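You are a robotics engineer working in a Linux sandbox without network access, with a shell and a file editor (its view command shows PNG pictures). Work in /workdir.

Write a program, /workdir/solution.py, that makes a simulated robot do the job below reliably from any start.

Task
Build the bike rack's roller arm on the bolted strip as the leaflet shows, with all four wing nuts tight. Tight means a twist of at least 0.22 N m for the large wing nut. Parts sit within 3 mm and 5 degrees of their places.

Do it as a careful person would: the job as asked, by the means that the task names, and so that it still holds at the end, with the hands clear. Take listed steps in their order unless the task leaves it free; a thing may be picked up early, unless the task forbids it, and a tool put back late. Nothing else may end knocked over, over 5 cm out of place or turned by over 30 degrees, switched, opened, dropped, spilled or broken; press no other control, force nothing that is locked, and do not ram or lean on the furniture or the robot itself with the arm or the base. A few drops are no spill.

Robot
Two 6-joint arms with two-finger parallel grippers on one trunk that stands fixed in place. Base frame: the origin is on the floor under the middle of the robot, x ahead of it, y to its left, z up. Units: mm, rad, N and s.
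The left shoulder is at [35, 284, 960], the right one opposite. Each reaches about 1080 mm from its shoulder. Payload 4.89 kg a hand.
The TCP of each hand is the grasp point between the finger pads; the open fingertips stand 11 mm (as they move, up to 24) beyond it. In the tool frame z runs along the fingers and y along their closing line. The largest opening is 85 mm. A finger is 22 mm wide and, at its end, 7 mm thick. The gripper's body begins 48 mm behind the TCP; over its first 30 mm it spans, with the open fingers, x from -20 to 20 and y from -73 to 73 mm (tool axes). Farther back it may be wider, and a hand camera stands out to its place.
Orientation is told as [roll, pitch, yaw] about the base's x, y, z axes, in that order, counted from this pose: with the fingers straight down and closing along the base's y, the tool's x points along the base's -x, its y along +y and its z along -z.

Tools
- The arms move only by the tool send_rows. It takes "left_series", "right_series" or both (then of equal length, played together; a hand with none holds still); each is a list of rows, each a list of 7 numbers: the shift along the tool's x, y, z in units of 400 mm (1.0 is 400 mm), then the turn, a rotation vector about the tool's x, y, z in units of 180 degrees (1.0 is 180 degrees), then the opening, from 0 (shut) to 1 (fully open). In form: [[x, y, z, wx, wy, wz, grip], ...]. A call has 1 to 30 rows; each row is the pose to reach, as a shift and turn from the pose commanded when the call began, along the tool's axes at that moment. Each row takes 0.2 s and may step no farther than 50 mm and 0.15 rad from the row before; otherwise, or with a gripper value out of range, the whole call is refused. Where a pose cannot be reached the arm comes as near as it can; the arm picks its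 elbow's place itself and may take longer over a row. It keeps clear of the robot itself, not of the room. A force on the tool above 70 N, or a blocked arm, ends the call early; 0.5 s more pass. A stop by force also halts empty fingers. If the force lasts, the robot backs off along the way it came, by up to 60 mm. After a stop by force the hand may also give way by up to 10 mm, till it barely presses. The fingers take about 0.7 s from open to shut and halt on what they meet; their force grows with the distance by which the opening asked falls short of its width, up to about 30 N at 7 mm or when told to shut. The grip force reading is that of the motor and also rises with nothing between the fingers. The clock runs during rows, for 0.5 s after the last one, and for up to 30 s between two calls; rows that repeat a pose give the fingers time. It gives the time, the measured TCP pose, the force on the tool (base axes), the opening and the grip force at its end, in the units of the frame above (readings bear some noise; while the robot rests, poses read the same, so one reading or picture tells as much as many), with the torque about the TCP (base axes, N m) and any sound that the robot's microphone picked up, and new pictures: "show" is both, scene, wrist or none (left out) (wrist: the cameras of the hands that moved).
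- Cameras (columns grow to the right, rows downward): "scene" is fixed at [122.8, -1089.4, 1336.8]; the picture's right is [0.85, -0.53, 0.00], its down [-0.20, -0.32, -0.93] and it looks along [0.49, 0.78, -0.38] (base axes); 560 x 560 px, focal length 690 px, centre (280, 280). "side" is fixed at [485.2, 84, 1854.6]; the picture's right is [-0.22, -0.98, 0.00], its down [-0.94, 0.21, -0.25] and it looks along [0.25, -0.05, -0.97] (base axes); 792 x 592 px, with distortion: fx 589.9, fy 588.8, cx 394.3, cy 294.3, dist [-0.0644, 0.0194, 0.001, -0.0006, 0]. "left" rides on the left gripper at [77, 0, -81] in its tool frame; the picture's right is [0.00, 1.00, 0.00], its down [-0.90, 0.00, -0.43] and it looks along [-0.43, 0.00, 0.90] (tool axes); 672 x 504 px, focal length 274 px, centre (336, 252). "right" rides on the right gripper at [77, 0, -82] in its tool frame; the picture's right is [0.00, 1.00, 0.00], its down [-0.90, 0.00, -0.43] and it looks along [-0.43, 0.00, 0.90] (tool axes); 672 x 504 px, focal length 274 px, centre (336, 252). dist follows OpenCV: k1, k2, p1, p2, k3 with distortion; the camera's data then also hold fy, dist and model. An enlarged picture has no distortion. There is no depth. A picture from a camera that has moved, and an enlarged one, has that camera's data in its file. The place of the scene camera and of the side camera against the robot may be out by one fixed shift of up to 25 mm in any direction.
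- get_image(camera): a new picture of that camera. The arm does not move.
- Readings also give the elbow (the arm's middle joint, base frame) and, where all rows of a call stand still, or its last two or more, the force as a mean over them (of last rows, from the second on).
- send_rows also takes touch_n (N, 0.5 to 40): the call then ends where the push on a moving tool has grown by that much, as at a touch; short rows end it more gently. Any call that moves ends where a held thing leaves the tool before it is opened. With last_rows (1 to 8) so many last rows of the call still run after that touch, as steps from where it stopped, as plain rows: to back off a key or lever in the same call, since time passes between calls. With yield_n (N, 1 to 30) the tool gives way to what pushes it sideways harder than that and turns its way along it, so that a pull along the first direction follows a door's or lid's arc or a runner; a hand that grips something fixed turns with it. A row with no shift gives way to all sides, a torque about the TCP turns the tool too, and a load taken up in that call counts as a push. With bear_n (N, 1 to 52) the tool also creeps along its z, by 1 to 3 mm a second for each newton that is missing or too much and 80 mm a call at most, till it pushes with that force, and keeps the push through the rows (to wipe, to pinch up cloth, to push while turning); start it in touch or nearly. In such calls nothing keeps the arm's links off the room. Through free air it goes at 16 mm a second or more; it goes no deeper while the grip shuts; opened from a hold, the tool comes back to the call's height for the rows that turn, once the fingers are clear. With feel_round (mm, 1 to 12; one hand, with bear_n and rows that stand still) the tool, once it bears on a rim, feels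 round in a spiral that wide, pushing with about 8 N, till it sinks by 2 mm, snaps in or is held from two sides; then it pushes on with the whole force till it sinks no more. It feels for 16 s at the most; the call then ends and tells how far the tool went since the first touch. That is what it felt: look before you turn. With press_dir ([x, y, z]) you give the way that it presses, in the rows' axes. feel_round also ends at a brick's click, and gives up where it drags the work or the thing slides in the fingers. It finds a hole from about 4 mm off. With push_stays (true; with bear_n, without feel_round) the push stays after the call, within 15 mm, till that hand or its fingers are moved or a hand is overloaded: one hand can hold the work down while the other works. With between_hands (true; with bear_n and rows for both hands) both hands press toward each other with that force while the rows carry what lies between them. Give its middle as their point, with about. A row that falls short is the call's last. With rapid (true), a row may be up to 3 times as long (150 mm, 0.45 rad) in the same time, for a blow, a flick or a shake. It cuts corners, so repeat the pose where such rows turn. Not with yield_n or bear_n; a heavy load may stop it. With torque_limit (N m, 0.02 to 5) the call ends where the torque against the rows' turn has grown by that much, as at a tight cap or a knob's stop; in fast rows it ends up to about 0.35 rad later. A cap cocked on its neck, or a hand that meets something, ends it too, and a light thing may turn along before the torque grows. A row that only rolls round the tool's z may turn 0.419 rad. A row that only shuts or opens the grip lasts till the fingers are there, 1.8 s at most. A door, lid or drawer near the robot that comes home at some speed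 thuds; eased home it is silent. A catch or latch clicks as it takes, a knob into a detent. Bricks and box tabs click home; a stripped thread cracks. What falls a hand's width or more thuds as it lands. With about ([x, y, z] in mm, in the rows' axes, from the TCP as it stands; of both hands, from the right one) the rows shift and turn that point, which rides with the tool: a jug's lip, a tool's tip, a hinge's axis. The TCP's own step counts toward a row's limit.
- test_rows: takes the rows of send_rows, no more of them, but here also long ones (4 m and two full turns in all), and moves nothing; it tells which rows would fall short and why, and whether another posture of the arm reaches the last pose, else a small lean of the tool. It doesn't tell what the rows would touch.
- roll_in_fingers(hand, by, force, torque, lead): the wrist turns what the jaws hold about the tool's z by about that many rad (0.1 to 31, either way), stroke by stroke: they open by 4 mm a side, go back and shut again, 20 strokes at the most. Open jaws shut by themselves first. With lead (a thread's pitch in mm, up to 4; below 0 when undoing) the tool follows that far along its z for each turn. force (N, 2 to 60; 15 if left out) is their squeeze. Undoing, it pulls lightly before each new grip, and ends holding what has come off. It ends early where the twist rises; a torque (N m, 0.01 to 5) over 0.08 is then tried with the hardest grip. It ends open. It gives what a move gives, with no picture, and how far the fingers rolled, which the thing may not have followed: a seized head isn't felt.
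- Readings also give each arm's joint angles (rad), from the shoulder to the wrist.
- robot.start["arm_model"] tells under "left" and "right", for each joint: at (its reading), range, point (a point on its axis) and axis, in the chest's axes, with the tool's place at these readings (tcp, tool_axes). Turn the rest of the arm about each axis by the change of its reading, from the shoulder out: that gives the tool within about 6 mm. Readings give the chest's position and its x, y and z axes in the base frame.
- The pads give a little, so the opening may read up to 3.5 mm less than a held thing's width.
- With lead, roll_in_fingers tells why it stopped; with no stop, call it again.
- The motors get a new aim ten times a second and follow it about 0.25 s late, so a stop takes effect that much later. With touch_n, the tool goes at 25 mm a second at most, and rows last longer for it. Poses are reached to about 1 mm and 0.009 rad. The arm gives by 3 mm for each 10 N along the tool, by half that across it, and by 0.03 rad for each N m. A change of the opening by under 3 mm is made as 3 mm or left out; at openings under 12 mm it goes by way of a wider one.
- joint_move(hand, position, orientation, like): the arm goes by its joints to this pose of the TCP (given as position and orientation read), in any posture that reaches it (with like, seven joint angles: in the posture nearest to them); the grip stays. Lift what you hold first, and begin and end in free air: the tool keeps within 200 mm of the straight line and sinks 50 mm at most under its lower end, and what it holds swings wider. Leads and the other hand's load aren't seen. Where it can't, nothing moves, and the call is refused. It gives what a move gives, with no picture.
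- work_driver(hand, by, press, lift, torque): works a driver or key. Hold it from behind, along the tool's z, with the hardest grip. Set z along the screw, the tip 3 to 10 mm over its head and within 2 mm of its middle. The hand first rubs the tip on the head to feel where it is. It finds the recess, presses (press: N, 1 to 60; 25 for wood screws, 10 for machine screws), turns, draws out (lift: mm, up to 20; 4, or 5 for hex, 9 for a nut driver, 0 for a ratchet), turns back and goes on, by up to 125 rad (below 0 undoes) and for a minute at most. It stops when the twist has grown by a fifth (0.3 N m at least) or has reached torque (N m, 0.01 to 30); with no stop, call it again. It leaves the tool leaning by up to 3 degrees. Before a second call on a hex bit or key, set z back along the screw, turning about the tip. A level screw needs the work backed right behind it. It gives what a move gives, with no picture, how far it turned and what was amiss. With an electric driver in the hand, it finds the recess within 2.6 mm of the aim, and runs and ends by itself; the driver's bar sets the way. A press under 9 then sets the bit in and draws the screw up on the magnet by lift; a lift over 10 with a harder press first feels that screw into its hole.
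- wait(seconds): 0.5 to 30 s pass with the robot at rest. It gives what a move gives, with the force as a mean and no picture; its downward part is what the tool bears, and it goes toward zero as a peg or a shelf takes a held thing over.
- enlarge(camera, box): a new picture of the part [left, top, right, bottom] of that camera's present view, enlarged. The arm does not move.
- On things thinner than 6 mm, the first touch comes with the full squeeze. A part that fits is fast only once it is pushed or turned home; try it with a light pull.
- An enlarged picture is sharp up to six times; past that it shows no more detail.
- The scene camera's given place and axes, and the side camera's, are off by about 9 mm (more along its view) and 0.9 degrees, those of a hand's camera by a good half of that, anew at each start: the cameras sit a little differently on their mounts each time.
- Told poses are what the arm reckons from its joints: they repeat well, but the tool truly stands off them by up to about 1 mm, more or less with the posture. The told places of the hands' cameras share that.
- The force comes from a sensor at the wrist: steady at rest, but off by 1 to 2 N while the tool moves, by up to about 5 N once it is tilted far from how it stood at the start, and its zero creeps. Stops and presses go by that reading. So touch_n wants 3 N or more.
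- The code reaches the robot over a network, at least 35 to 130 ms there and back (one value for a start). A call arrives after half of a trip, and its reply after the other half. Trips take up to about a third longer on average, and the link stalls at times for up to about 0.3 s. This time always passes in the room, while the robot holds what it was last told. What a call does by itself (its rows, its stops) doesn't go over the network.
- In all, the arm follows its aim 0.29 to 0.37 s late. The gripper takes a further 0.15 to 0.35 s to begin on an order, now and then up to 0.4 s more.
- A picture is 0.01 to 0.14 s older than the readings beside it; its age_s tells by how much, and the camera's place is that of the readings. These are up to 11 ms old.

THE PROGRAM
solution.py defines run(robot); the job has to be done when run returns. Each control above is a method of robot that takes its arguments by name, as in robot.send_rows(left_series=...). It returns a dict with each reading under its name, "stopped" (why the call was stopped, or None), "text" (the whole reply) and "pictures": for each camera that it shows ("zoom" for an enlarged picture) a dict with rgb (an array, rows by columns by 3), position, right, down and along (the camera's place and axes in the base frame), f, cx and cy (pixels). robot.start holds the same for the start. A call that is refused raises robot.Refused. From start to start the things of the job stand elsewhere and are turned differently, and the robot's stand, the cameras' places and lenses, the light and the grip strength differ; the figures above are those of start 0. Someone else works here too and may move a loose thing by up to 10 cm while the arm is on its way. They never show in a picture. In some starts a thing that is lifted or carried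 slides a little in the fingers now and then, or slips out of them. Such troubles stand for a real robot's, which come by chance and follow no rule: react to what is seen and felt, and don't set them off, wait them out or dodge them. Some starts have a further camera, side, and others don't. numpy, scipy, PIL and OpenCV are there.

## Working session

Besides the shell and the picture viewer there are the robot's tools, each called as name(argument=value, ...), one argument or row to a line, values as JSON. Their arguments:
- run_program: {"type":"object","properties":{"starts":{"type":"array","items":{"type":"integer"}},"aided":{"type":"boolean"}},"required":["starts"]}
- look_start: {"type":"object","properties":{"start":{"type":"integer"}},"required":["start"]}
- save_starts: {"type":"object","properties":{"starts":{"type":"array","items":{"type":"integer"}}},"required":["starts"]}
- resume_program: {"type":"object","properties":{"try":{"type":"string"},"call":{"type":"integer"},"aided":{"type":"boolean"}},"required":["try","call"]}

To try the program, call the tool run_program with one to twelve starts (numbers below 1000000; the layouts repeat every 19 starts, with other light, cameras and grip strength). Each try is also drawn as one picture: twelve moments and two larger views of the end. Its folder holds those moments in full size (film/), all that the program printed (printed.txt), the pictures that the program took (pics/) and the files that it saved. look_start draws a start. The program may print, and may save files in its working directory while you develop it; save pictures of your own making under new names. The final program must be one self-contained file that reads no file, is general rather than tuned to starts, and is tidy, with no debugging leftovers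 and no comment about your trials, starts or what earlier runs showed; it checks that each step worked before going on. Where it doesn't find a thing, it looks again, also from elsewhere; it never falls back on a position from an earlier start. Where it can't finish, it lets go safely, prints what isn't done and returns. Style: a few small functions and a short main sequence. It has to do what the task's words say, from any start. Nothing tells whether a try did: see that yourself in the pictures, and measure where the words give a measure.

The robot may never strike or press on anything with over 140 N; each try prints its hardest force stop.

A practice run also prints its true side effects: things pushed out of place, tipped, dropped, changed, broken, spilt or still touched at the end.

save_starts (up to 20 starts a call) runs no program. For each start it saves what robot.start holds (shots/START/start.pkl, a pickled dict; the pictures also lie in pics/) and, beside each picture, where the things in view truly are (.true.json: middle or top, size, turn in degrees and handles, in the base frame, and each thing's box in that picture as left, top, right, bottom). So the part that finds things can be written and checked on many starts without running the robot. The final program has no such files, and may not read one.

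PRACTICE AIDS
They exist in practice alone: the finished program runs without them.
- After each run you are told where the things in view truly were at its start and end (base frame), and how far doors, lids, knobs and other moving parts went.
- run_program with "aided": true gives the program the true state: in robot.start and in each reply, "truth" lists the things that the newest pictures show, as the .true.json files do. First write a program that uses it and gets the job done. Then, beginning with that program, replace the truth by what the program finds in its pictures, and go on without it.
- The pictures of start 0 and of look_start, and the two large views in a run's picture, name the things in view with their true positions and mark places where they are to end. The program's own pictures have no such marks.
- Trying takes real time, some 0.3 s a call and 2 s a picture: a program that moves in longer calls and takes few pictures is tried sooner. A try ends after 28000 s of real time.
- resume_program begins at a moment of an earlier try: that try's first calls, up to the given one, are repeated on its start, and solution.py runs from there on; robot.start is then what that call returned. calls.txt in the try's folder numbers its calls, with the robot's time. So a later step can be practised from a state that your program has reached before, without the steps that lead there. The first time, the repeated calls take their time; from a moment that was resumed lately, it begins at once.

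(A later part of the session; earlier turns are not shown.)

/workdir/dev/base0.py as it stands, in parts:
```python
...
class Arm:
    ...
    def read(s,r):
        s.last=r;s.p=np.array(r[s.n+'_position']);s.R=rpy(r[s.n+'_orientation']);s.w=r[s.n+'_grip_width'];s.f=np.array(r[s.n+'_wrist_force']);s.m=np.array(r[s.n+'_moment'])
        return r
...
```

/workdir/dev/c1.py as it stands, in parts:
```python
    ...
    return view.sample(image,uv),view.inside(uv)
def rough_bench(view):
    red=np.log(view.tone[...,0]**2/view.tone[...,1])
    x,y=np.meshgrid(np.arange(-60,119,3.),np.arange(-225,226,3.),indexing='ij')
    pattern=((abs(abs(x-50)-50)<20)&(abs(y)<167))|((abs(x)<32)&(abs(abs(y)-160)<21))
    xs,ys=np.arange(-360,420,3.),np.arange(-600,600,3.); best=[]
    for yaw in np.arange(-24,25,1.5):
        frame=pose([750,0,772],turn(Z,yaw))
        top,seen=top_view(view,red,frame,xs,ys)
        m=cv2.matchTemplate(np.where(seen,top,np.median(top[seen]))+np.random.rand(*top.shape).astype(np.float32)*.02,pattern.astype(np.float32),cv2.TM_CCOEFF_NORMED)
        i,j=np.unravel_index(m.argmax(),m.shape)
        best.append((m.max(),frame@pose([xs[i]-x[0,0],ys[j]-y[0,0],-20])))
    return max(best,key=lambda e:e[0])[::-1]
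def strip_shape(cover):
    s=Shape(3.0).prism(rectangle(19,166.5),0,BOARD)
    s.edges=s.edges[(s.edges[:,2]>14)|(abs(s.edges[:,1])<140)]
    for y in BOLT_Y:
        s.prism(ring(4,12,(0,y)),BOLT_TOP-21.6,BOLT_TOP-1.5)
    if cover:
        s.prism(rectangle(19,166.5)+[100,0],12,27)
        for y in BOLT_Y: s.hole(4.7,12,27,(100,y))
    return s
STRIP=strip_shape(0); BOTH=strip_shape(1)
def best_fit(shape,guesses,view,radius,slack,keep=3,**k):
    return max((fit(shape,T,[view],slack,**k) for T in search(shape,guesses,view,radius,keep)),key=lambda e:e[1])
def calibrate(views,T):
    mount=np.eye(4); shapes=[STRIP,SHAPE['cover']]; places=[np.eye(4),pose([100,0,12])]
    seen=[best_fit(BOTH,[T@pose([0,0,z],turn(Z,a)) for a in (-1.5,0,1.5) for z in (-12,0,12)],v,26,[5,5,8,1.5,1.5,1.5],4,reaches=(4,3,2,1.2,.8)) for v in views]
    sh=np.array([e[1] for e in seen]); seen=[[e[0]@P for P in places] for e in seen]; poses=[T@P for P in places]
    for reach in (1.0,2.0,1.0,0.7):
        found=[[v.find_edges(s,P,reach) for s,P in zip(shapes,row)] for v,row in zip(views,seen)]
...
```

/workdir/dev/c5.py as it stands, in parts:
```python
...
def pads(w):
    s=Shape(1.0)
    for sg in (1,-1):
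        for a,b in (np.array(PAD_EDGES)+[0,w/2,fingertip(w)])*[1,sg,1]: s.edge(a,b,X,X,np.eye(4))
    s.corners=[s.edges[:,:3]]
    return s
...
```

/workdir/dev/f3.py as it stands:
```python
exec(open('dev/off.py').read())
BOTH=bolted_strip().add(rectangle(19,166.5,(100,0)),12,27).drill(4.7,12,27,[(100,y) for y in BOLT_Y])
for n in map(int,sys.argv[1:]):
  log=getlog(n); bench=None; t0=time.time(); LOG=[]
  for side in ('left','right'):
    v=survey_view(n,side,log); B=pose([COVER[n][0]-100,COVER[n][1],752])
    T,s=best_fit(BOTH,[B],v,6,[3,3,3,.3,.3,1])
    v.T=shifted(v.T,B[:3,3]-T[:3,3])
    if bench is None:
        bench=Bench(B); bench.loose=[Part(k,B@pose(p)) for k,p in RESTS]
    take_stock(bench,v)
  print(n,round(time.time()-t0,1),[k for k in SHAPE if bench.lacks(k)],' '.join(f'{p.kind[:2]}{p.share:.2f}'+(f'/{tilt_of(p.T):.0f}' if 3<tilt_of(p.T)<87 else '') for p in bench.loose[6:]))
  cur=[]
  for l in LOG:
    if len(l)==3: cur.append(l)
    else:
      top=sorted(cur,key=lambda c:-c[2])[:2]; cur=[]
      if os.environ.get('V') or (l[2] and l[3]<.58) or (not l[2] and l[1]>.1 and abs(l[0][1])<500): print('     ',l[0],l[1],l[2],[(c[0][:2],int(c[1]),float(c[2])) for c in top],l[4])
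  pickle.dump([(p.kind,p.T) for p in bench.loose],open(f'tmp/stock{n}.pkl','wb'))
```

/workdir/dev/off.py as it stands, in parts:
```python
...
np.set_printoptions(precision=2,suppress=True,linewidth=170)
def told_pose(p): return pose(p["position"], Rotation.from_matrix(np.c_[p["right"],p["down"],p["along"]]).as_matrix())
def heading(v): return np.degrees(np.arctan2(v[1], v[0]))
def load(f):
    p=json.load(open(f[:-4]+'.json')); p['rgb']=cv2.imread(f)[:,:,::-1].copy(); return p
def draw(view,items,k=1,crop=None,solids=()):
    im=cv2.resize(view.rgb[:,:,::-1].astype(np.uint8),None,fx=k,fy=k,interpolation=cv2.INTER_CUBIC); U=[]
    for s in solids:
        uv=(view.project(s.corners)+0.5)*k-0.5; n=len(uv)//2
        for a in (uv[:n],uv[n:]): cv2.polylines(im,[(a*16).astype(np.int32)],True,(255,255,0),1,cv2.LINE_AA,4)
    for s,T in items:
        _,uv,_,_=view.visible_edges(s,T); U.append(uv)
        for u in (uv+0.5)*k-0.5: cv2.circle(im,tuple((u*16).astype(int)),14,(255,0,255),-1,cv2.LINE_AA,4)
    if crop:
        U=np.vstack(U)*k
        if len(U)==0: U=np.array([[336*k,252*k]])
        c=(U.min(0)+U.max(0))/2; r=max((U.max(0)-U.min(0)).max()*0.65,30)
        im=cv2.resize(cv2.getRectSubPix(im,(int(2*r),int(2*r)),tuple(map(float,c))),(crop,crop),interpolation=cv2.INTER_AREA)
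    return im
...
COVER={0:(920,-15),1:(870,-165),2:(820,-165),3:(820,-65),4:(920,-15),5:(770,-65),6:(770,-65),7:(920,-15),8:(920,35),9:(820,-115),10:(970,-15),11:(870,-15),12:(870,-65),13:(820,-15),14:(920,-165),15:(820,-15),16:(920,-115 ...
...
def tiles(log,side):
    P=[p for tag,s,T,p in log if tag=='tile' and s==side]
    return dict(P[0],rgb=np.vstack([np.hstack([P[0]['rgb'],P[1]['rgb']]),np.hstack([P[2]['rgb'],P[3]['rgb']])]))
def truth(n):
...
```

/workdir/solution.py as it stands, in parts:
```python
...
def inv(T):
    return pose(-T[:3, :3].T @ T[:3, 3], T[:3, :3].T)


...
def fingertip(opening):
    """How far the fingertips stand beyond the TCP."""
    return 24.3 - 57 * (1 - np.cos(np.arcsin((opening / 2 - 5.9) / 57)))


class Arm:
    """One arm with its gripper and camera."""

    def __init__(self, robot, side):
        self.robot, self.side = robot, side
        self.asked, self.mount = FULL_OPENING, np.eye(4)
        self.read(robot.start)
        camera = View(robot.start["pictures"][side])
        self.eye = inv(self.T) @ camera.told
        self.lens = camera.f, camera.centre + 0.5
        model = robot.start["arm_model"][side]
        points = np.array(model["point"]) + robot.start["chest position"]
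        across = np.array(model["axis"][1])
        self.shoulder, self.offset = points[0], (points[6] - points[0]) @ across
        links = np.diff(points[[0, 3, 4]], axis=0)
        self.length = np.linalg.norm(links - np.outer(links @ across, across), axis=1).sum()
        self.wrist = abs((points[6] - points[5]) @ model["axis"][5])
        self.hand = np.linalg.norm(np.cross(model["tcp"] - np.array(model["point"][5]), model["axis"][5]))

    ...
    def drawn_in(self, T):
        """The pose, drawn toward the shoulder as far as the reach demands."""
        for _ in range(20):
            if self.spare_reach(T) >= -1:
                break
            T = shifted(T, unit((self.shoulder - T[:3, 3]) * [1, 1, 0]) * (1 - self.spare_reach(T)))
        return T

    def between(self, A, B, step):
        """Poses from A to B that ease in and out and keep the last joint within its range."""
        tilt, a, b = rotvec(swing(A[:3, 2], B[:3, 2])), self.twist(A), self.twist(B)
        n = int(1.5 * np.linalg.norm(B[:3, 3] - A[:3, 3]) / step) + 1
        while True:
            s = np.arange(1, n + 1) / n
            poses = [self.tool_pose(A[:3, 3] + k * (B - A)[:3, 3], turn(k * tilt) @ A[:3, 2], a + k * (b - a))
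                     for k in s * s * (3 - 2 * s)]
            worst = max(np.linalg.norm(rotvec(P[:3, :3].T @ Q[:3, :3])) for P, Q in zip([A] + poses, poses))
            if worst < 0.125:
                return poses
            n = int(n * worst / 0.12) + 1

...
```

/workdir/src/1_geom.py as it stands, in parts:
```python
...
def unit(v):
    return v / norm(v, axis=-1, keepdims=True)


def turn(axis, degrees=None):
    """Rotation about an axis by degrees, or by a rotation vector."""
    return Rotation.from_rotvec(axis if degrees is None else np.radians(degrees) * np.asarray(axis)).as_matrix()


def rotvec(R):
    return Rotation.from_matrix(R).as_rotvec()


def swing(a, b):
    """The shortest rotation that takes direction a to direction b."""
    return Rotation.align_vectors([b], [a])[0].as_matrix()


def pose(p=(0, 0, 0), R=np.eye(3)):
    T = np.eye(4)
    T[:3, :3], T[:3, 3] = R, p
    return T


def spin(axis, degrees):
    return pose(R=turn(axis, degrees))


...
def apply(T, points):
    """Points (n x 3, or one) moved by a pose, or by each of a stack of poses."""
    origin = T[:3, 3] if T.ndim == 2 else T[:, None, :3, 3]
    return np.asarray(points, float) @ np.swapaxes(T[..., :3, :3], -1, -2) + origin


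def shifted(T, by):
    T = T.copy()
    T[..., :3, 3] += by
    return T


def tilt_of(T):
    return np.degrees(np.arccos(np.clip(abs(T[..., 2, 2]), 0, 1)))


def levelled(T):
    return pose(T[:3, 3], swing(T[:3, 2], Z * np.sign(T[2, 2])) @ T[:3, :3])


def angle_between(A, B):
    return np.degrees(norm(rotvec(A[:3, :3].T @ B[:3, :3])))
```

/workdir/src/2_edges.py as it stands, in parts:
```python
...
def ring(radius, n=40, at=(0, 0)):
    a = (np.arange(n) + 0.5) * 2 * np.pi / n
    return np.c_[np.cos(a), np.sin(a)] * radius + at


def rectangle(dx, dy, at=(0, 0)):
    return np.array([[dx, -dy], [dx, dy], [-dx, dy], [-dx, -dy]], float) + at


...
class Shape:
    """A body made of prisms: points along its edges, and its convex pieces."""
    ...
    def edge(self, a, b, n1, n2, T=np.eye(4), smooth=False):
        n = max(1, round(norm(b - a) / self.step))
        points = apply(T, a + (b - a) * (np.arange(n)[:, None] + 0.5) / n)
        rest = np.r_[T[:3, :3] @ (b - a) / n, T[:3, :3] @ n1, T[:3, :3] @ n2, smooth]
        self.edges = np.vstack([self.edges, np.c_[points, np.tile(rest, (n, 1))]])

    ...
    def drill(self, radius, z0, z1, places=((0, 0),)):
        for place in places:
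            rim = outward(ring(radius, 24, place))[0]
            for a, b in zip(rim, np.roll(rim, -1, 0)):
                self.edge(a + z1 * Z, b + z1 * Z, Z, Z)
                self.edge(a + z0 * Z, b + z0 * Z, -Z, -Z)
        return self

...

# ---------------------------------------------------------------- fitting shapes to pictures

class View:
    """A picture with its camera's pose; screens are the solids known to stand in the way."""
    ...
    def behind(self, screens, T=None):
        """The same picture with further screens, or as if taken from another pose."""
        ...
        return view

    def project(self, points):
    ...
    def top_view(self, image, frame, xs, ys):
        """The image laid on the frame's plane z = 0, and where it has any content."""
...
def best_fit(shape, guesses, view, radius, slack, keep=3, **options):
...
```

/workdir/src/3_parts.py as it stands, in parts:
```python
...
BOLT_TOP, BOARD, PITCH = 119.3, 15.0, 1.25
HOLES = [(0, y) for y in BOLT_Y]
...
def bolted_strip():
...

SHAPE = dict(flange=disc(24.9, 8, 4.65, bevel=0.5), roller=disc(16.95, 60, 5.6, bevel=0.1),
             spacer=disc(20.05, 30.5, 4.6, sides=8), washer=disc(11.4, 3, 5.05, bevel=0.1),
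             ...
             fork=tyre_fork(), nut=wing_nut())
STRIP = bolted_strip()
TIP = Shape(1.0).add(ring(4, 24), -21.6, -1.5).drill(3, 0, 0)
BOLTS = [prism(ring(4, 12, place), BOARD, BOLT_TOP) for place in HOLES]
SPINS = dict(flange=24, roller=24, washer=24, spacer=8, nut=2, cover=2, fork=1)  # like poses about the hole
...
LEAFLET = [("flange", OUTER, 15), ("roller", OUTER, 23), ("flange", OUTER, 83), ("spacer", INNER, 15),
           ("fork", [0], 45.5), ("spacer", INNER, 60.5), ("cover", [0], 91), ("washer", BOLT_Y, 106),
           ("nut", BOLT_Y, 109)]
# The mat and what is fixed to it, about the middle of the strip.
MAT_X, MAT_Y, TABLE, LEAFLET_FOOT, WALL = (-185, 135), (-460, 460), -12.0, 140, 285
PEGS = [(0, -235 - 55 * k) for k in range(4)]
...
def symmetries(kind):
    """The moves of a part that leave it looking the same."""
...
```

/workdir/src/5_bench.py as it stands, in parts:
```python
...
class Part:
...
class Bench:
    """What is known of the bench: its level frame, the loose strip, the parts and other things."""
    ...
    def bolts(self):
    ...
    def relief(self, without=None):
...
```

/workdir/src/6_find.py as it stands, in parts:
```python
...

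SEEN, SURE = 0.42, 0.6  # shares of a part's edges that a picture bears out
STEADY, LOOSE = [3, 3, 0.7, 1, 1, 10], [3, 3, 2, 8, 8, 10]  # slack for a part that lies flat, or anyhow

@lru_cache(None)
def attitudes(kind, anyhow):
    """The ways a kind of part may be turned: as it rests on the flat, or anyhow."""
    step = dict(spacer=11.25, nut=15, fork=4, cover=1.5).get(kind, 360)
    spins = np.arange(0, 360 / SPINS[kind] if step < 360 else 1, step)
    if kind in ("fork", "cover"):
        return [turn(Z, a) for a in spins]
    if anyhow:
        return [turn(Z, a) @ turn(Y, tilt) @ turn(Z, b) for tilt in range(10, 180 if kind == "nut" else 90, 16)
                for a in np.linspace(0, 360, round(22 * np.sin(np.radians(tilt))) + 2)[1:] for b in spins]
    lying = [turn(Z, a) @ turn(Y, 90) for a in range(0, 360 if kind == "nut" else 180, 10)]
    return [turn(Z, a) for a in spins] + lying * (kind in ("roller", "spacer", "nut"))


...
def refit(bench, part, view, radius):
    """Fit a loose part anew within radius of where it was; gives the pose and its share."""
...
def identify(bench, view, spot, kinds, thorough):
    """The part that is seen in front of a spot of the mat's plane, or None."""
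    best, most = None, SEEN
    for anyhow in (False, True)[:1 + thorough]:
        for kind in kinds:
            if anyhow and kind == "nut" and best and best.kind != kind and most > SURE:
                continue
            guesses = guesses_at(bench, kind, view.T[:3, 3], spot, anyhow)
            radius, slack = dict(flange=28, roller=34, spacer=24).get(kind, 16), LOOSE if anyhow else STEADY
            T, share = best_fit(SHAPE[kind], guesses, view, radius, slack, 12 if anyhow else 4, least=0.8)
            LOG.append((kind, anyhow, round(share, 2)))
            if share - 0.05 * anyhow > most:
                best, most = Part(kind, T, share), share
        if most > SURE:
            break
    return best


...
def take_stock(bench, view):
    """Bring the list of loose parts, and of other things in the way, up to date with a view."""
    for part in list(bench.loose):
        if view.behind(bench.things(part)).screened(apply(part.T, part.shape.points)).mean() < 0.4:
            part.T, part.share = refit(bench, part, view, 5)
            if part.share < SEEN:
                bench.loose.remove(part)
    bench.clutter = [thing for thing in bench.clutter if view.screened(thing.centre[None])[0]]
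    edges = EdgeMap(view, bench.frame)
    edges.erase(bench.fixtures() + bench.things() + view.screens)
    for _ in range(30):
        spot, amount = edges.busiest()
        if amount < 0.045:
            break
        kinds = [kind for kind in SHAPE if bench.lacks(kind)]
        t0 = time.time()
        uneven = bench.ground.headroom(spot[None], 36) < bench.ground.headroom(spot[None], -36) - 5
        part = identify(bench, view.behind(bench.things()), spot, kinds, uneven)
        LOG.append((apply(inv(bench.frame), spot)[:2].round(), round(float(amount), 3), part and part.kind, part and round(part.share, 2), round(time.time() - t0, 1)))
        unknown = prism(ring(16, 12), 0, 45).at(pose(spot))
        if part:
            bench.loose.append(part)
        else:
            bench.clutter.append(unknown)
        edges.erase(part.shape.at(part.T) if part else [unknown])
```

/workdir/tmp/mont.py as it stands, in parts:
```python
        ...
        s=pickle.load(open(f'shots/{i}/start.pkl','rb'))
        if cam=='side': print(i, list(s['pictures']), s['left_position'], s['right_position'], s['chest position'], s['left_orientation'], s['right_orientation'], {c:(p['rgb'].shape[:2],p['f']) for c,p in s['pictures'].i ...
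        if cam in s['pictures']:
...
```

View /workdir/tmp/s1.png

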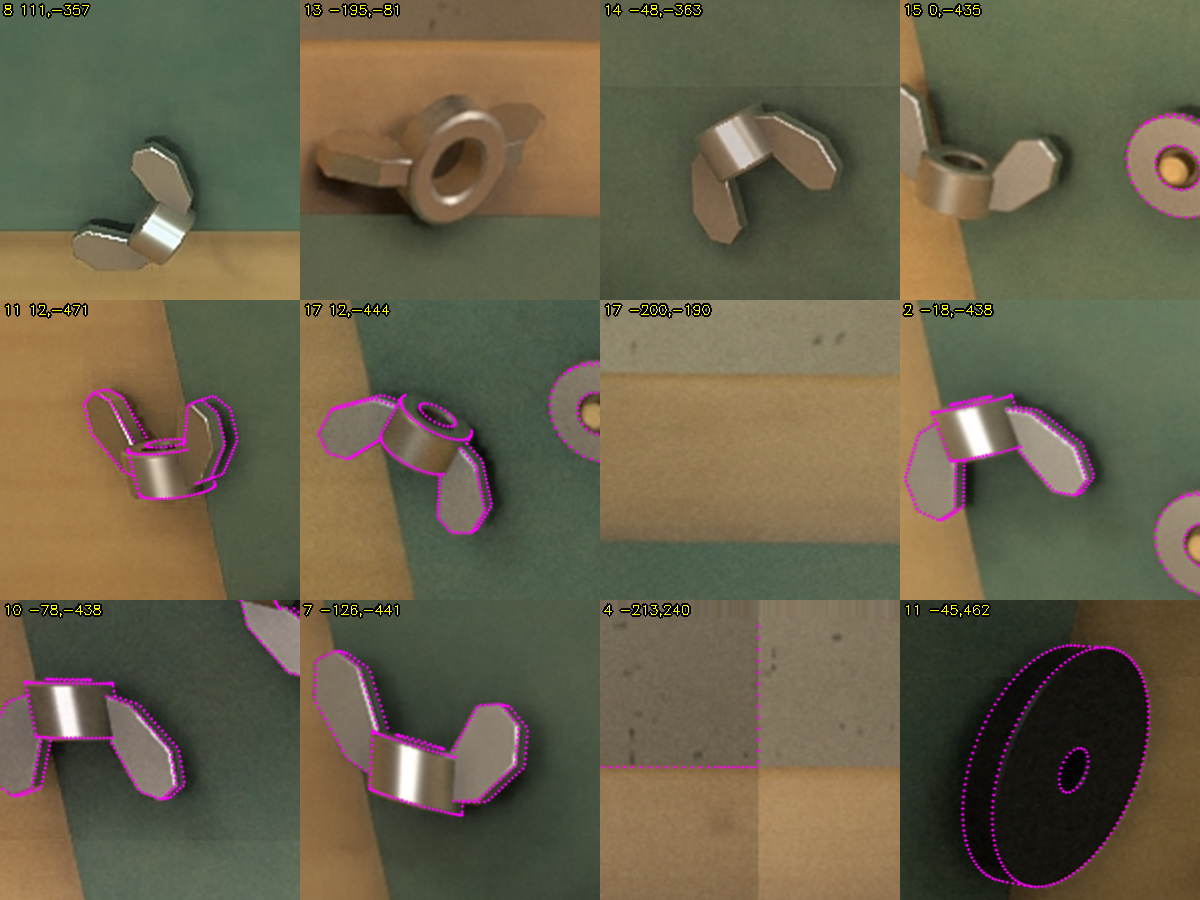

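```bash
cd /workdir
python3 - <<'E'
s=open('src/6_find.py').read()
s=s.replace('''    lying = [turn(Z, a) @ turn(Y, 90) for a in range(0, 360 if kind == "nut" else 180, 10)]
    return [turn(Z, a) for a in spins] + lying * (kind in ("roller", "spacer", "nut"))
''','''    rolls = dict(roller=[0], spacer=[0], nut=[0, -19, 19]).get(kind, [])
    return [turn(Z, a) for a in spins] + [turn(Z, a) @ turn(Y, 90) @ turn(Z, b) for b in rolls
                                          for a in range(0, 360 if kind == "nut" else 180, 10)]
''')
s=s.replace('''            if anyhow and kind == "nut" and best and best.kind != kind and most > SURE:
                continue
''','''            if anyhow and most > SURE:
                break
''')
s=s.replace("dict(flange=28, roller=34, spacer=24).get(kind, 16), LOOSE if anyhow else STEADY","dict(flange=28, roller=34, spacer=24, nut=24).get(kind, 14), LOOSE if anyhow else STEADY")
s=s.replace('''        if most > SURE:
            break
    return best''','''    return best''')
s=s.replace("SEEN, SURE = 0.42, 0.6","SEEN, SURE = 0.45, 0.58")
s=s.replace('''            LOG.append((kind, anyhow, round(share, 2)))
''','').replace('''        t0 = time.time()
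''','').replace('''        LOG.append((apply(inv(bench.frame), spot)[:2].round(), round(float(amount), 3), part and part.kind, part and round(part.share, 2), round(time.time() - t0, 1)))
''','')
s=s.replace('''        if part:
            bench.loose.append(part)''','''        if part:
            part.T = refit(bench, part, view, 2)[0]
            bench.loose.append(part)''')
s=s.rstrip('\n')+'''


def rough_bench(view):
    """The bench's frame from the pattern of strip, cleats and cover on the mat, and how well it matches."""
    red = np.log(view.tone[..., 0] ** 2 / view.tone[..., 1])
    x, y = np.meshgrid(np.arange(-60, 119, 3.0), np.arange(-225, 226, 3.0), indexing="ij")
    pattern = ((abs(abs(x - 50) - 50) < 20) & (abs(y) < 167)) | ((abs(x) < 32) & (abs(abs(y) - 160) < 21))
    xs, ys, matches = np.arange(-360, 420, 3.0), np.arange(-600, 600, 3.0), []
    grain = np.random.default_rng(0).uniform(0, 0.02, (len(xs), len(ys))).astype(np.float32)
    for yaw in np.arange(-24, 25, 1.5):
        frame = pose([750, 0, BENCH_HEIGHT + 20], turn(Z, yaw))
        top, seen = view.top_view(red, frame, xs, ys)
        top = np.where(seen, top, np.median(top[seen])) + grain
        match = cv2.matchTemplate(top, pattern.astype(np.float32), cv2.TM_CCOEFF_NORMED)
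        i, j = np.unravel_index(match.argmax(), match.shape)
        matches.append((frame @ pose([xs[i] - x[0, 0], ys[j] - y[0, 0], -20]), match.max()))
    return max(matches, key=lambda entry: entry[1])


def exact_bench(view, rough):
    """The bench's level frame, from the edges of the strip, its bolts and the cover."""
    shape = bolted_strip().add(rectangle(19, 166.5, (100, 0)), 12, 27).drill(4.7, 12, 27, np.add(HOLES, (100, 0)))
    guesses = [rough @ pose(z * Z, turn(Z, a)) for a in (-1.5, 0, 1.5) for z in range(-24, 25, 6)]
    T, share = best_fit(shape, guesses, view, 24, [4, 4, 8, 0.15, 0.15, 1.5], 6)
    return levelled(T), share


'''
open('src/6_find.py','w').write(s)
s=open('src/3_parts.py').read()
s=s.replace("MAT_X, MAT_Y, TABLE,","BENCH_HEIGHT = 750.0  # a first guess for the search\nMAT_X, MAT_Y, TABLE,")
s=s.replace('''STRIP = bolted_strip()
TIP = Shape(1.0).add(ring(4, 24), -21.6, -1.5).drill(3, 0, 0)
''','''STRIP = bolted_strip()
''')
s=s.replace('''SHAPE = dict(''','''@lru_cache(None)
def bolt_tips(ys):
    shape = Shape(1.0).drill(3, BOLT_TOP, BOLT_TOP, [(0, y) for y in ys])
    for y in ys:
        shape.add(ring(4, 24, (0, y)), BOLT_TOP - 21.6, BOLT_TOP - 1.5)
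    return shape


SHAPE = dict(''')
open('src/3_parts.py','w').write(s)
E
cat > src/4_arm.py <<'E'
# ---------------------------------------------------------------- the arms

FULL_OPENING = 85.0
DOWN = np.diag([-1.0, 1.0, -1.0])  # the tool's axes at roll, pitch and yaw zero
STRETCH_MARGIN = 5.0               # how far short of straight the arm stays
TWIST_LIMIT = 170.0                # the last joint's range, less a margin
PAD_EDGES = [((-10.5, 0, -30), (-10.5, 0, -5)), ((-6, 0, -0.2), (6, 0, -0.2)), ((11, 1.75, -35), (11, 1.75, -6)),
             ((11, 6.8, -12), (11, 6.8, -6)), ((10, 1.5, -1.75), (10, 6, -1.75)), ((11, 1.5, -37.25), (11, 6, -37.25))]


class Mishap(Exception):
    """A step did not go as planned."""


class Slip(Mishap):
    """The held part has left the fingers."""


def fingertip(opening):
    """How far the fingertips stand beyond the TCP."""
    return 24.3 - 57 * (1 - np.cos(np.arcsin((opening / 2 - 5.9) / 57)))


def hand_boxes(opening, tip):
    """Pads, fingers, links, body and camera, each as its x, y and z ranges in the tool's frame."""
    y = opening / 2
    finger = [((-11, 11), (y, y + 7.5), (tip - 38, tip)), ((-8, 8), (y + 7, y + 14), (tip - 44, tip - 6)),
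              ((-15, 15), (y, y + 32), (-48, tip - 43)), ((-20, 20), (0, y / 2 + 51), (-66, -48)),
              ((-20, 20), (0, 71), (-102, -66))]
    body = [((-38, 38), (-38, 38), (-180, -102)), ((-54, -29), (-18, 18), (-120, -82)),
            ((65, 97), (-16, 16), (-115, -83)), ((37, 70), (-8, 8), (-128, -105))]
    return [(xs, sorted(np.multiply(ys, s)), zs) for xs, ys, zs in finger for s in (1, -1)] + body


@lru_cache(64)
def hand_points(opening, shut):
    """Points all over the hand as it shuts from one opening to the other."""
    points = []
    for ranges in hand_boxes(opening, fingertip(shut)):
        grid = np.stack(np.meshgrid(*(np.linspace(a, b, int((b - a) / 10) + 2) for a, b in ranges)), -1).reshape(-1, 3)
        points.append(grid[((grid == grid.min(0)) | (grid == grid.max(0))).any(1)])
    return np.vstack(points)


def told_axes(picture):
    return Rotation.from_matrix(np.c_[picture["right"], picture["down"], picture["along"]]).as_matrix()


class Arm:
    """One arm with its gripper and camera."""

    def __init__(self, robot, side):
        self.robot, self.side, self.asked = robot, side, FULL_OPENING
        self.shift = np.zeros(3)  # from this arm's readings to the frame that both arms share
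        self.load = self.held = self.grasp = None  # the part in hand, its pose in the tool's frame, the grasp
        self.read(robot.start)
        self.measure_links(robot.start["arm_model"][side], robot.start["chest position"])
        self.calibrate(robot.start["pictures"][side])

    def measure_links(self, model, chest):
        points, axes = np.array(model["point"]), np.array(model["axis"])
        self.shoulder, self.offset = points[0] + chest, (points[6] - points[0]) @ axes[1]
        links = np.diff(points[[0, 3, 4]], axis=0)
        self.length = norm(links - np.outer(links @ axes[1], axes[1]), axis=1).sum()
        self.wrist = abs((points[6] - points[5]) @ axes[5])
        self.hand = norm(np.cross(model["tcp"] - points[5], axes[5]))

    def calibrate(self, picture):
        """Find the camera's true place on the hand from where it sees the finger pads."""
        self.told_eye = inv(self.T) @ pose(picture["position"], told_axes(picture))
        self.lens, pads = View(picture, self.told_eye), Shape(1.0)
        for s in (1, -1):
            for a, b in (np.array(PAD_EDGES) + [0, self.width / 2, fingertip(self.width)]) * [1, s, 1]:
                pads.edge(a, b, X, X)
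        guesses = [pose(z * Z, turn(Z, a)) for z in range(-18, 19, 3) for a in (-1.5, 0, 1.5)]
        T, self.calibration = best_fit(pads, guesses, self.lens, 16, [4, 4, 6, 2, 2, 2], 6)
        self.eye = inv(T) @ self.told_eye

    def read(self, reply):
        R = Rotation.from_euler("xyz", reply[self.side + "_orientation"]).as_matrix() @ DOWN
        self.T = pose(reply[self.side + "_position"] + self.shift, R)
        self.width = reply[self.side + "_grip_width"]
        self.force, self.moment = (np.array(reply[self.side + name]) for name in ("_wrist_force", "_moment"))

    # Reach. These take a pose of the tool, or a stack of them.

    def joints(self, T):
        """The places of the three wrist joints, and the direction of the last joint's zero."""
        centre = T[..., :3, 3] - self.hand * T[..., :3, 2]
        x, y, _ = np.moveaxis(centre - self.shoulder, -1, 0)
        plane = np.arctan2(y, x) - np.arcsin(np.clip(self.offset / np.hypot(x, y), -1, 1))
        across = np.stack([-np.sin(plane), np.cos(plane), 0 * plane], -1)
        zero = unit(np.cross(T[..., :3, 2], across))
        bend = centre - self.wrist * zero
        return np.stack([centre, bend, bend - self.offset * across], -2), zero

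    def twist(self, T):
        zero = self.joints(T)[1]
        return np.degrees(np.arctan2((zero * T[..., :3, 1]).sum(-1), -(zero * T[..., :3, 0]).sum(-1)))

    def spare_reach(self, T):
        return self.length - STRETCH_MARGIN - norm(self.joints(T)[0][..., 2, :] - self.shoulder, axis=-1)

    def twisted(self, T, twist):
        return T @ spin(Z, self.twist(T) - twist)

    def drawn_in(self, T):
        """The pose, drawn toward the shoulder as far as the reach demands."""
        for _ in range(20):
            if self.spare_reach(T) >= -1:
                break
            T = shifted(T, unit((self.shoulder - T[:3, 3]) * [1, 1, 0]) * -self.spare_reach(T))
        return T

    def headroom(self, relief, T, opening, shut, margin):
        """How far the arm could sink from this pose before it came within margin of something."""
        joints = self.joints(T)[0]
        forearm = joints[2] + np.outer([0.1, 0.2, 0.3], self.shoulder - joints[2])
        return min(relief.headroom(apply(T, hand_points(round(opening), round(shut))), margin),
                   relief.headroom(np.vstack([joints, forearm]), 56) - 62)

    # Motion. These give why the arm stopped early, or None.

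    def send(self, rows, **options):
        """Play rows of shift (mm), rotation vector (rad) and opening (mm)."""
        rows = np.array(rows, float) / [400, 400, 400, np.pi, np.pi, np.pi, FULL_OPENING]
        reply = self.robot.send_rows(**{self.side + "_series": rows.tolist()}, **options)
        self.read(reply)
        if self.load and self.width < 0.5 * self.grasp.width:
            raise Slip(f"the {self.load.kind} left the fingers")
        return reply["stopped"]

    def between(self, A, B, step):
        """Poses from A to B that ease in and out and keep the last joint within its range."""
        tilt, a, b = rotvec(swing(A[:3, 2], B[:3, 2])), self.twist(A), self.twist(B)
        n = int(1.5 * norm(B[:3, 3] - A[:3, 3]) / step) + 1
        while True:
            s = np.arange(1, n + 1) / n
            poses = [self.drawn_in(self.twisted(pose(A[:3, 3] + k * (B - A)[:3, 3], turn(k * tilt) @ A[:3, :3]),
                                                a + k * (b - a))) for k in s * s * (3 - 2 * s)]
            worst = max(map(angle_between, [A] + poses, poses))
            if worst < 7.8:
                return poses
            n = int(n * worst / 7.5) + 1

    def follow(self, poses, **options):
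        start = self.T
        while poses:
            steps = [inv(start) @ T for T in poses[:len(poses) // 2 if 30 < len(poses) <= 60 else 30]]
            rows = [[*D[:3, 3], *rotvec(D[:3, :3]), self.asked] for D in steps]
            rows = list(itertools.takewhile(lambda row: norm(row[3:6]) < 2.8, rows))
            stopped = self.send(rows, **options)
            if stopped:
                return stopped
            start, poses = poses[len(rows) - 1], poses[len(rows):]
        return None

    def move(self, *targets, step=42.0):
        """Move through free air."""
        poses = [self.T]
        for T in targets:
            poses += self.between(poses[-1], T, step)
        stopped = self.follow(poses[1:] + poses[-1:])
        if stopped or norm((self.T - poses[-1])[:3, 3]) > 12:
            raise Mishap(stopped or "the arm fell short")

    def feel(self, *legs, touch=6.0):
        """Move straight along the legs, each a target and the length of a row, till the tool touches."""
        poses = [self.T]
        for T, step in legs:
            start = poses[-1]
            n = int(max(norm((T - start)[:3, 3]) / step, angle_between(start, T) / 3)) + 1
            D = inv(start) @ T
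            poses += [start @ pose(k / n * D[:3, 3], turn(k / n * rotvec(D[:3, :3]))) for k in range(1, n + 1)]
        return self.follow(poses[1:], touch_n=touch)

    def settle(self, T, within):
        for _ in range(3):
            if norm((T - self.T)[:3, 3]) < within and angle_between(self.T, T) < 0.5 * within:
                break
            self.move(T)

    def grip(self, opening):
        self.asked = float(np.clip(opening, 0, FULL_OPENING))
        self.send([[0, 0, 0, 0, 0, 0, self.asked]] * 2)

    def let_go(self, opening):
        self.load = None
        self.grip(opening)

    # Pictures.

    def fingers(self, T):
        return [box(*ranges).at(T) for ranges in hand_boxes(self.width, fingertip(self.width))[:6]]

    def sight(self, T):
        """What the camera would have in view from a pose of the tool."""
        return self.lens.behind(self.fingers(T), T @ self.eye)

    def view(self, picture):
        tool = pose(self.T[:3, 3], told_axes(picture) @ self.told_eye[:3, :3].T)
        return View(picture, tool @ self.eye, self.fingers(tool))

    def enlarge(self, low, high):
        return self.robot.enlarge(camera=self.side, box=np.rint([*low, *high]).astype(int).tolist())["pictures"]["zoom"]

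    def look(self, points, border):
        """A picture that is enlarged to show the points with a border (mm) around them."""
        uv = self.sight(self.T).project(np.vstack([points + border * d for d in (X, -X, Y, -Y)]))
        low, high, whole = uv.min(0).clip(0, self.lens.size), uv.max(0).clip(0, self.lens.size), self.lens.size
        half = whole * np.clip(((high - low) / whole).max(), 0.2, 1) / 2
        middle = np.clip((low + high) / 2, half, whole - half)
        return self.view(self.enlarge(middle - half, middle + half))

    def look_wide(self):
        """A sharp picture of all that lies clear of the fingers, put together from four enlarged ones."""
        size = np.array([4, 3]) * min(round(0.195 * self.lens.f), self.lens.size[0] // 8)
        corner = np.array([self.lens.size[0] // 2 - size[0], 0])
        tiles = [self.enlarge(corner + size * at, corner + size * at + size) for at in ((0, 0), (1, 0), (0, 1), (1, 1))]
        a, b, c, d = (np.asarray(tile["rgb"], np.float32)[..., :3] + 1 for tile in tiles)
        top, bottom = (np.hstack([l, r * np.median(l[:, -2:] / r[:, :2], (0, 1))]) for l, r in ((a, b), (c, d)))
        rgb = np.vstack([top, bottom * np.median(top[-2:] / bottom[:2], (0, 1))])
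        return self.view(dict(tiles[0], rgb=rgb - 1))


E
cat > src/7_plan.py <<'E'
# ---------------------------------------------------------------- choosing grasps

BLOCKED = np.inf


@dataclass(eq=False)
class Grasp:
    T: np.ndarray        # the tool's pose in the part's frame
    contact: np.ndarray  # the point between the pads, in the part's frame
    width: float
    cost: float = 0.0
    mounts: bool = True  # whether the part can go onto its bolt in this grasp


@dataclass
class Plan:
    """How an arm takes a part, and whether it goes to its seat or is first set down in one of the goal poses."""
    cost: float = BLOCKED
    part: Part = None
    arm: Arm = None
    grasp: Grasp = None
    tool: np.ndarray = None
    opening: float = FULL_OPENING
    goals: np.ndarray = None


def cheapest(plans):
    return min(plans, key=lambda plan: plan.cost, default=Plan())


def grasp_of(width, contact, depth, lean, azimuth=0, aside=None, **more):
    """A grasp that leans about its closing line, with the pads' lowest corner depth below the contact."""
    sin, cos = abs(np.sin(np.radians(lean))), np.cos(np.radians(lean))
    aside = min(abs(lean) / 25, 1) * max(0, 11 - depth) if aside is None else aside
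    on_pad = [-np.sign(lean) * aside, 0, fingertip(width) - (depth - (11 - aside) * sin) / cos]
    R = turn(Z, azimuth) @ turn(Y, lean) @ DOWN
    return Grasp(pose(contact - R @ on_pad, R), np.array(contact, float), width, **more)


@lru_cache(None)
def grasps(kind):
    leans = (0, -15, 15, -30, 30, -45, 45)
    if kind in ("flange", "roller", "spacer"):
        width, height, depth = dict(flange=(50, 5.6, 4), roller=(34.5, 45, 15), spacer=(37, 24, 9))[kind]
        return [grasp_of(width, height * Z, depth, lean) for lean in leans]
    if kind == "washer":
        return ([grasp_of(24, 1.5 * Z, 4.5, lean) for lean in leans[:5]]
                + [grasp_of(24, 2.2 * Z, 1.4, lean, cost=40) for lean in leans[:3]])
    if kind == "nut":
        return ([grasp_of(16.5, 8 * Z, 4.5, lean, 90, mounts=not lean) for lean in leans]
                + [grasp_of(39.4, 16.8 * Z, 8, lean, mounts=False) for lean in leans[:3]]
                + [grasp_of(39.4, 16.8 * Z, 14.85, lean, aside=-6, mounts=False) for lean in (-45, 45)]
                + [grasp_of(39.4, 16.8 * Z, 12, lean, aside=-6, mounts=False) for lean in (-30, 30)])
    width, x = dict(fork=(40.3, -1.3), cover=(38, 0))[kind]
    return [grasp_of(width, (x, 0, 7.5), depth, lean, azimuth, cost=cost) for depth, cost in ((12, 0), (6, 30))
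            for lean in (0, -8, 8, -16, 16, -24, 24, -32, 32, -42, 42) for azimuth in (90, -90)]


def pinches(part, relief):
    """Grasps straight from above for a part that lies awkwardly; they only serve to move it."""
    found = []
    for azimuth, aside in itertools.product(range(0, 360, 15), (0, -5, 5)):
        frame = pose(part.centre, turn(Z, azimuth) @ DOWN) @ pose(aside * X)
        points = apply(inv(frame) @ part.T, part.shape.points)
        ends = [(x, y + 8 * np.sign(y), 0) for x in (-11, 0, 11) for y in (points[:, 1].min(), points[:, 1].max())]
        depth = min(relief.headroom(apply(frame, ends), 2) - 1.6, points[:, 2].max() - 1, points[:, 2].min() + 30)
        points = points[(abs(points[:, 0]) < 11) & (points[:, 2] < depth - 1.5)]
        if len(points) < 10 or not 8 < np.ptp(points[:, 1]) < 70:
            continue
        sides = [points[s * points[:, 1] > (s * points[:, 1]).max() - 1] for s in (1, -1)]
        skew = np.maximum(sides[0].min(0) - sides[1].max(0), sides[1].min(0) - sides[0].max(0)).clip(0)[::2]
        width, contact = np.ptp(points[:, 1]), (sides[0].mean(0) + sides[1].mean(0)) / 2
        to_part = inv(part.T) @ frame
        found.append(Grasp(to_part @ pose([0, contact[1], depth - fingertip(width)]), apply(to_part, contact), width,
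                           60 + 200 * norm(skew) / width + 2 * norm(contact[::2]), mounts=False))
    return sorted(found, key=lambda grasp: grasp.cost)[:16]


def strain(arm, tools, rise, twist=0.0):
    """What speaks against each of the tool's poses, from which it must be able to rise so far."""
    spare = np.minimum(arm.spare_reach(tools), arm.spare_reach(shifted(tools, rise * Z)))
    turned = arm.twist(tools)
    cost = (0.5 * tilt_of(tools) + 0.05 * abs(turned - twist) + 0.6 * (12 - spare).clip(0)
            + 0.05 * (-100 * tools[:, 2, 0]).clip(0) ** 1.5)  # a low camera sees badly
    far = tools[:, 1, 3] * np.sign(arm.shoulder[1]) < -330
    return np.where((spare < 0) | (abs(turned) > TWIST_LIMIT - 4) | (tools[:, 2, 2] > -0.5) | far, BLOCKED, cost)


def best_pose(arm, grasp, tools, costs, relief, drop=0.0):
    """The cheapest of the tool's poses with room for the hand, which may let go up to drop higher."""
    best = Plan()
    for i in np.argsort(costs):
        if costs[i] + grasp.cost >= best.cost:
            break
        for play, margin, extra in ((14, 6, 0), (10, 2, 15), (6, 0, 45)):
            opening = min(grasp.width + play, FULL_OPENING)
            lacking = max(0, 0.5 - arm.headroom(relief, tools[i], opening, grasp.width, margin))
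            cost = costs[i] + grasp.cost + extra + 0.4 * lacking
            if lacking <= drop and cost < best.cost:
                tool = shifted(tools[i], (lacking + 1.5) * Z) if lacking else tools[i]
                best = Plan(cost, None, arm, grasp, tool, opening)
    return best


def best_pick(arm, grasp, part, relief):
    """The pads may meet the part a little askew, since it then turns to fit them."""
    askew = dict(fork=(0, 3, 6, 10), cover=(0, 3, 6, 10, 14)).get(part.kind, (0, 8) if tilt_of(part.T) > 3 else (0,))
    angles = np.unique([askew, np.negative(askew)])
    across = np.cross(grasp.T[:3, 1], Z) if part.kind != "nut" else grasp.T[:3, 0]
    rolled = np.array([pose(grasp.contact) @ spin(across, a) @ pose(-grasp.contact) @ grasp.T for a in angles])
    alike = symmetries(part.kind) if grasp in grasps(part.kind) else np.eye(4)[None]
    tools = (part.T @ alike[:, None] @ rolled).reshape(-1, 4, 4)
    return best_pose(arm, grasp, tools, strain(arm, tools, 20) + np.tile(2 * abs(angles), len(alike)), relief)


def best_place(arm, grasp, held, goals, relief):
    """Where the tool sets a part down in one of the goal poses."""
    tools = goals @ inv(held)
    return best_pose(arm, grasp, tools, strain(arm, tools, 15), relief, drop=3)


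def best_mount(bench, arm, grasp, held, seat, relief):
    """Where the tool lets go of a part on its bolts."""
    alike = turns(24) if seat.kind == "nut" else symmetries(seat.kind)
    tools, height = bench.strip @ seat.T @ alike @ inv(held), BOLT_TOP - seat.T[2, 3]
    costs = strain(arm, tools, height + 4, 160 if seat.kind == "nut" else 0)
    if seat.kind == "nut":
        costs[arm.twist(tools) < 140] = BLOCKED
    return best_pose(arm, grasp, tools, costs, relief, drop=max(height - 7, 0))


@lru_cache(None)
def turns(n):
    return np.array([spin(Z, 360 * k / n) for k in range(n)])


def in_fork_shade(bench, point, margin):
    """Whether a point lies under the mounted fork, or within margin of it."""
    x, y, _ = apply(inv(bench.frame), point)
    return -85 - margin < x < 0 and abs(y) < 66 + margin


def free_spots(bench, relief, near):
    """Free places on the mat, the roomy ones and those near the given point first."""
    spots = apply(bench.frame, [(x, y, 0) for x in range(MAT_X[0] + 35, MAT_X[1] - 30, 22)
                                for y in range(MAT_Y[0] + 60, MAT_Y[1] - 55, 25)])
    room = sum(relief.headroom(spots[:, None], margin) > -0.5 for margin in (30, 42, 56))
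    order, chosen = np.argsort(norm(spots - near, axis=1) - 120 * room), []
    for spot in spots[order][room[order] > 0]:
        if not in_fork_shade(bench, spot, 45) and all(norm(spot - other) > 60 for other in chosen):
            chosen.append(spot)
    return chosen[:8]


def resting_goals(bench, part, spot):
    """Sets of poses for a part at a spot, from the best to the worst: upright, lying, as it is turned now."""
    up = np.eye(4) if part.T[2, 2] > 0 or part.kind == "nut" else symmetries(part.kind)[-1]
    toward_robot = [spin(Z, a + 180 - np.degrees(np.arctan2(part.T[1, 2], part.T[0, 2]))) for a in range(-60, 61, 15)]
    as_it_is = pose(R=part.T[:3, :3])
    lying = [spin(Z, 180 + a) @ spin(Y, 90) @ S for a in range(-60, 61, 15) for S in symmetries(part.kind)[::1]]
    sets = [turns(24) @ up, lying * (part.kind == "nut"), [S @ as_it_is for S in toward_robot]]
    lowered = [[shifted(T, spot - apply(T, part.shape.centre) * [1, 1, 0] - apply(T, part.shape.points)[:, 2].min() * Z)
                for T in poses] for poses in sets]
    return [np.array(poses) for poses in lowered if poses]


def plan_direct(bench, arms, part, seat, relief):
    """The best way to take a part straight to its seat."""
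    plans = []
    for arm, grasp in itertools.product(arms, grasps(part.kind)):
        mount = best_mount(bench, arm, grasp, inv(grasp.T), seat, relief) if grasp.mounts else Plan()
        if mount.cost < cheapest(plans).cost:
            plans.append(best_pick(arm, grasp, part, relief))
            plans[-1].cost, plans[-1].part = plans[-1].cost + mount.cost, part
    return cheapest(plans)


def plan_relay(bench, arms, part, seat, relief):
    """The best way to set a part down elsewhere, so that it gets nearer to going onto its seat."""
    near = part.centre if seat is None else (part.centre + 2 * apply(bench.strip, seat.T[:3, 3])) / 3
    spots = free_spots(bench, relief, near)
    picks = [best_pick(arm, grasp, part, relief) for arm in arms for grasp in grasps(part.kind)]
    for rank in range(3):
        if rank == 1:
            picks += [best_pick(arm, grasp, part, relief) for grasp in pinches(part, relief) for arm in arms]
        plans = []
        for spot in spots:
            goals = resting_goals(bench, part, spot)[:rank + 1][-1]
            extra = 60 + 100 * rank + 0.05 * norm(spot - near)
            if seat and not rank:
                extra += plan_direct(bench, arms, Part(part.kind, goals[0]), seat, relief).cost
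            for pick in picks:
                if pick.cost + extra < cheapest(plans).cost:
                    cost = pick.cost + extra + best_place(pick.arm, pick.grasp, inv(pick.grasp.T), goals, relief).cost
                    plans.append(Plan(cost, part, pick.arm, pick.grasp, pick.tool, pick.opening, goals))
        if cheapest(plans).cost < BLOCKED:
            return cheapest(plans)
    return Plan()


def plan_for(bench, arms, seat):
    """The best next move toward filling a seat."""
    parts = [part for part in bench.loose if part.kind == seat.kind]
    best = Plan()
    for planner, good_enough in ((plan_direct, 90), (plan_relay, BLOCKED)):
        for part in parts:
            plan = planner(bench, arms, part, seat, bench.relief(part))
            plan.cost += 80 * part.misses + 600 * max(0, SURE - part.share)
            best = cheapest([best, plan])
        if best.cost < good_enough:
            break
    return best


E
cat > dev/p1.py <<'E'
exec(open('dev/off.py').read())
class F: pass
def mkarms(n):
    F.start=pickle.load(open(f'shots/{n}/start.pkl','rb')); return [Arm(F,s) for s in ('left','right')]
def desc(pl):
    if pl.cost==BLOCKED: return 'BLOCKED'
    a=pl.arm; k=pl.part.kind
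    return f"{a.side[0]}{pl.cost:.0f}/t{tilt_of(pl.tool):.0f}"+('P' if pl.grasp not in grasps(k) else '')+('' if pl.opening>pl.grasp.width+13 else f'o{pl.opening-pl.grasp.width:.0f}')
if __name__=='__main__':
 for n in map(int,sys.argv[1:]):
  arms=mkarms(n); B=pose([COVER[n][0]-100,COVER[n][1],752]); bench=Bench(B); t0=time.time()
  bench.loose=[Part(k,T) for k,T in pickle.load(open(f'tmp/stock{n}.pkl','rb'))]; out=[]
  for kind,ys,z in LEAFLET:
    if kind=='fork':
      for part in [p for p in bench.loose if in_fork_shade(bench,p.centre,35)]:
        pl=plan_relay(bench,arms,part,None,bench.relief(part)); out.append('clear-'+part.kind+':'+desc(pl))
        if pl.cost<BLOCKED: part.T=best_place(pl.arm,pl.grasp,inv(pl.grasp.T),pl.goals,bench.relief(part)).tool@inv(pl.grasp.T)
    out.append('|'+kind[:2])
    for y in ys:
      seat=Part(kind,pose([0,y,z])); s=[]
      for k in range(4):
        pl=plan_for(bench,arms,seat); s.append(desc(pl))
        if pl.cost==BLOCKED: break
        if pl.goals is None: bench.loose.remove(pl.part); break
        pl.part.T=best_place(pl.arm,pl.grasp,inv(pl.grasp.T),pl.goals,bench.relief(pl.part)).tool@inv(pl.grasp.T)
      out.append('>'.join(s)); bench.mounted.append(seat)
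  print(n,f'{time.time()-t0:.0f}s',' '.join(out),flush=True)
E
python3 - <<'E'
s=open('dev/f3.py').read()
a=s.index('  cur=[]'); b=s.index("  pickle.dump")
s=s[:a]+s[b:]
s=s.replace("for p in bench.loose],open","for p in bench.loose if p.share>.5],open")
open('dev/f3.py','w').write(s)
s=open('dev/off.py').read()
s=s.replace("    return dict(P[0],rgb=np.vstack([np.hstack([P[0]['rgb'],P[1]['rgb']]),np.hstack([P[2]['rgb'],P[3]['rgb']])]))","""    a, b, c, d = (np.asarray(tile["rgb"], np.float32)[..., :3] + 1 for tile in P)
    top, bottom = (np.hstack([l, r * np.median(l[:, -2:] / r[:, :2], (0, 1))]) for l, r in ((a, b), (c, d)))
    return dict(P[0],rgb=np.vstack([top, bottom * np.median(top[-2:] / bottom[:2], (0, 1))])-1)""")
s=s.replace("view.rgb[:,:,::-1].astype","view.rgb[:,:,::-1].clip(0,255).astype")
open('dev/off.py','w').write(s)
E
export OMP_NUM_THREADS=1; (python3 dev/f3.py 0 1 2 3 4 5 7 8 > tmp/a.txt & python3 dev/f3.py 9 10 11 13 14 15 17 18 > tmp/b.txt; wait); cat tmp/a.txt tmp/b.txt; python3 dev/p1.py 5
```

```text
Still running in the background as job /tmp/bash_jobs.1000/33a306dc5b0a (pid 3143)./workdir/src/2_edges.py:97: RuntimeWarning: invalid value encountered in power
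  self.light = cv2.GaussianBlur((self.rgb.astype(np.float32) / 255) ** 2.2, (0, 0), 0.8)
/workdir/src/2_edges.py:97: RuntimeWarning: invalid value encountered in power
  self.light = cv2.GaussianBlur((self.rgb.astype(np.float32) / 255) ** 2.2, (0, 0), 0.8)
/workdir/src/2_edges.py:203: RuntimeWarning: invalid value encountered in divide
  field = (g * g).sum(2) / ((abs(g) ** 2).sum(2) + 0.7 ** 2)  # the edges' doubled directions
/workdir/src/2_edges.py:203: RuntimeWarning: invalid value encountered in divide
  field = (g * g).sum(2) / ((abs(g) ** 2).sum(2) + 0.7 ** 2)  # the edges' doubled directions
/workdir/src/6_find.py:71: RuntimeWarning: invalid value encountered in divide
  self.direction = (g * g).mean(2) / energy
/workdir/src/6_find.py:71: RuntimeWarning: invalid value encountered in divide
  self.direction = (g * g).mean(2) / energy
```

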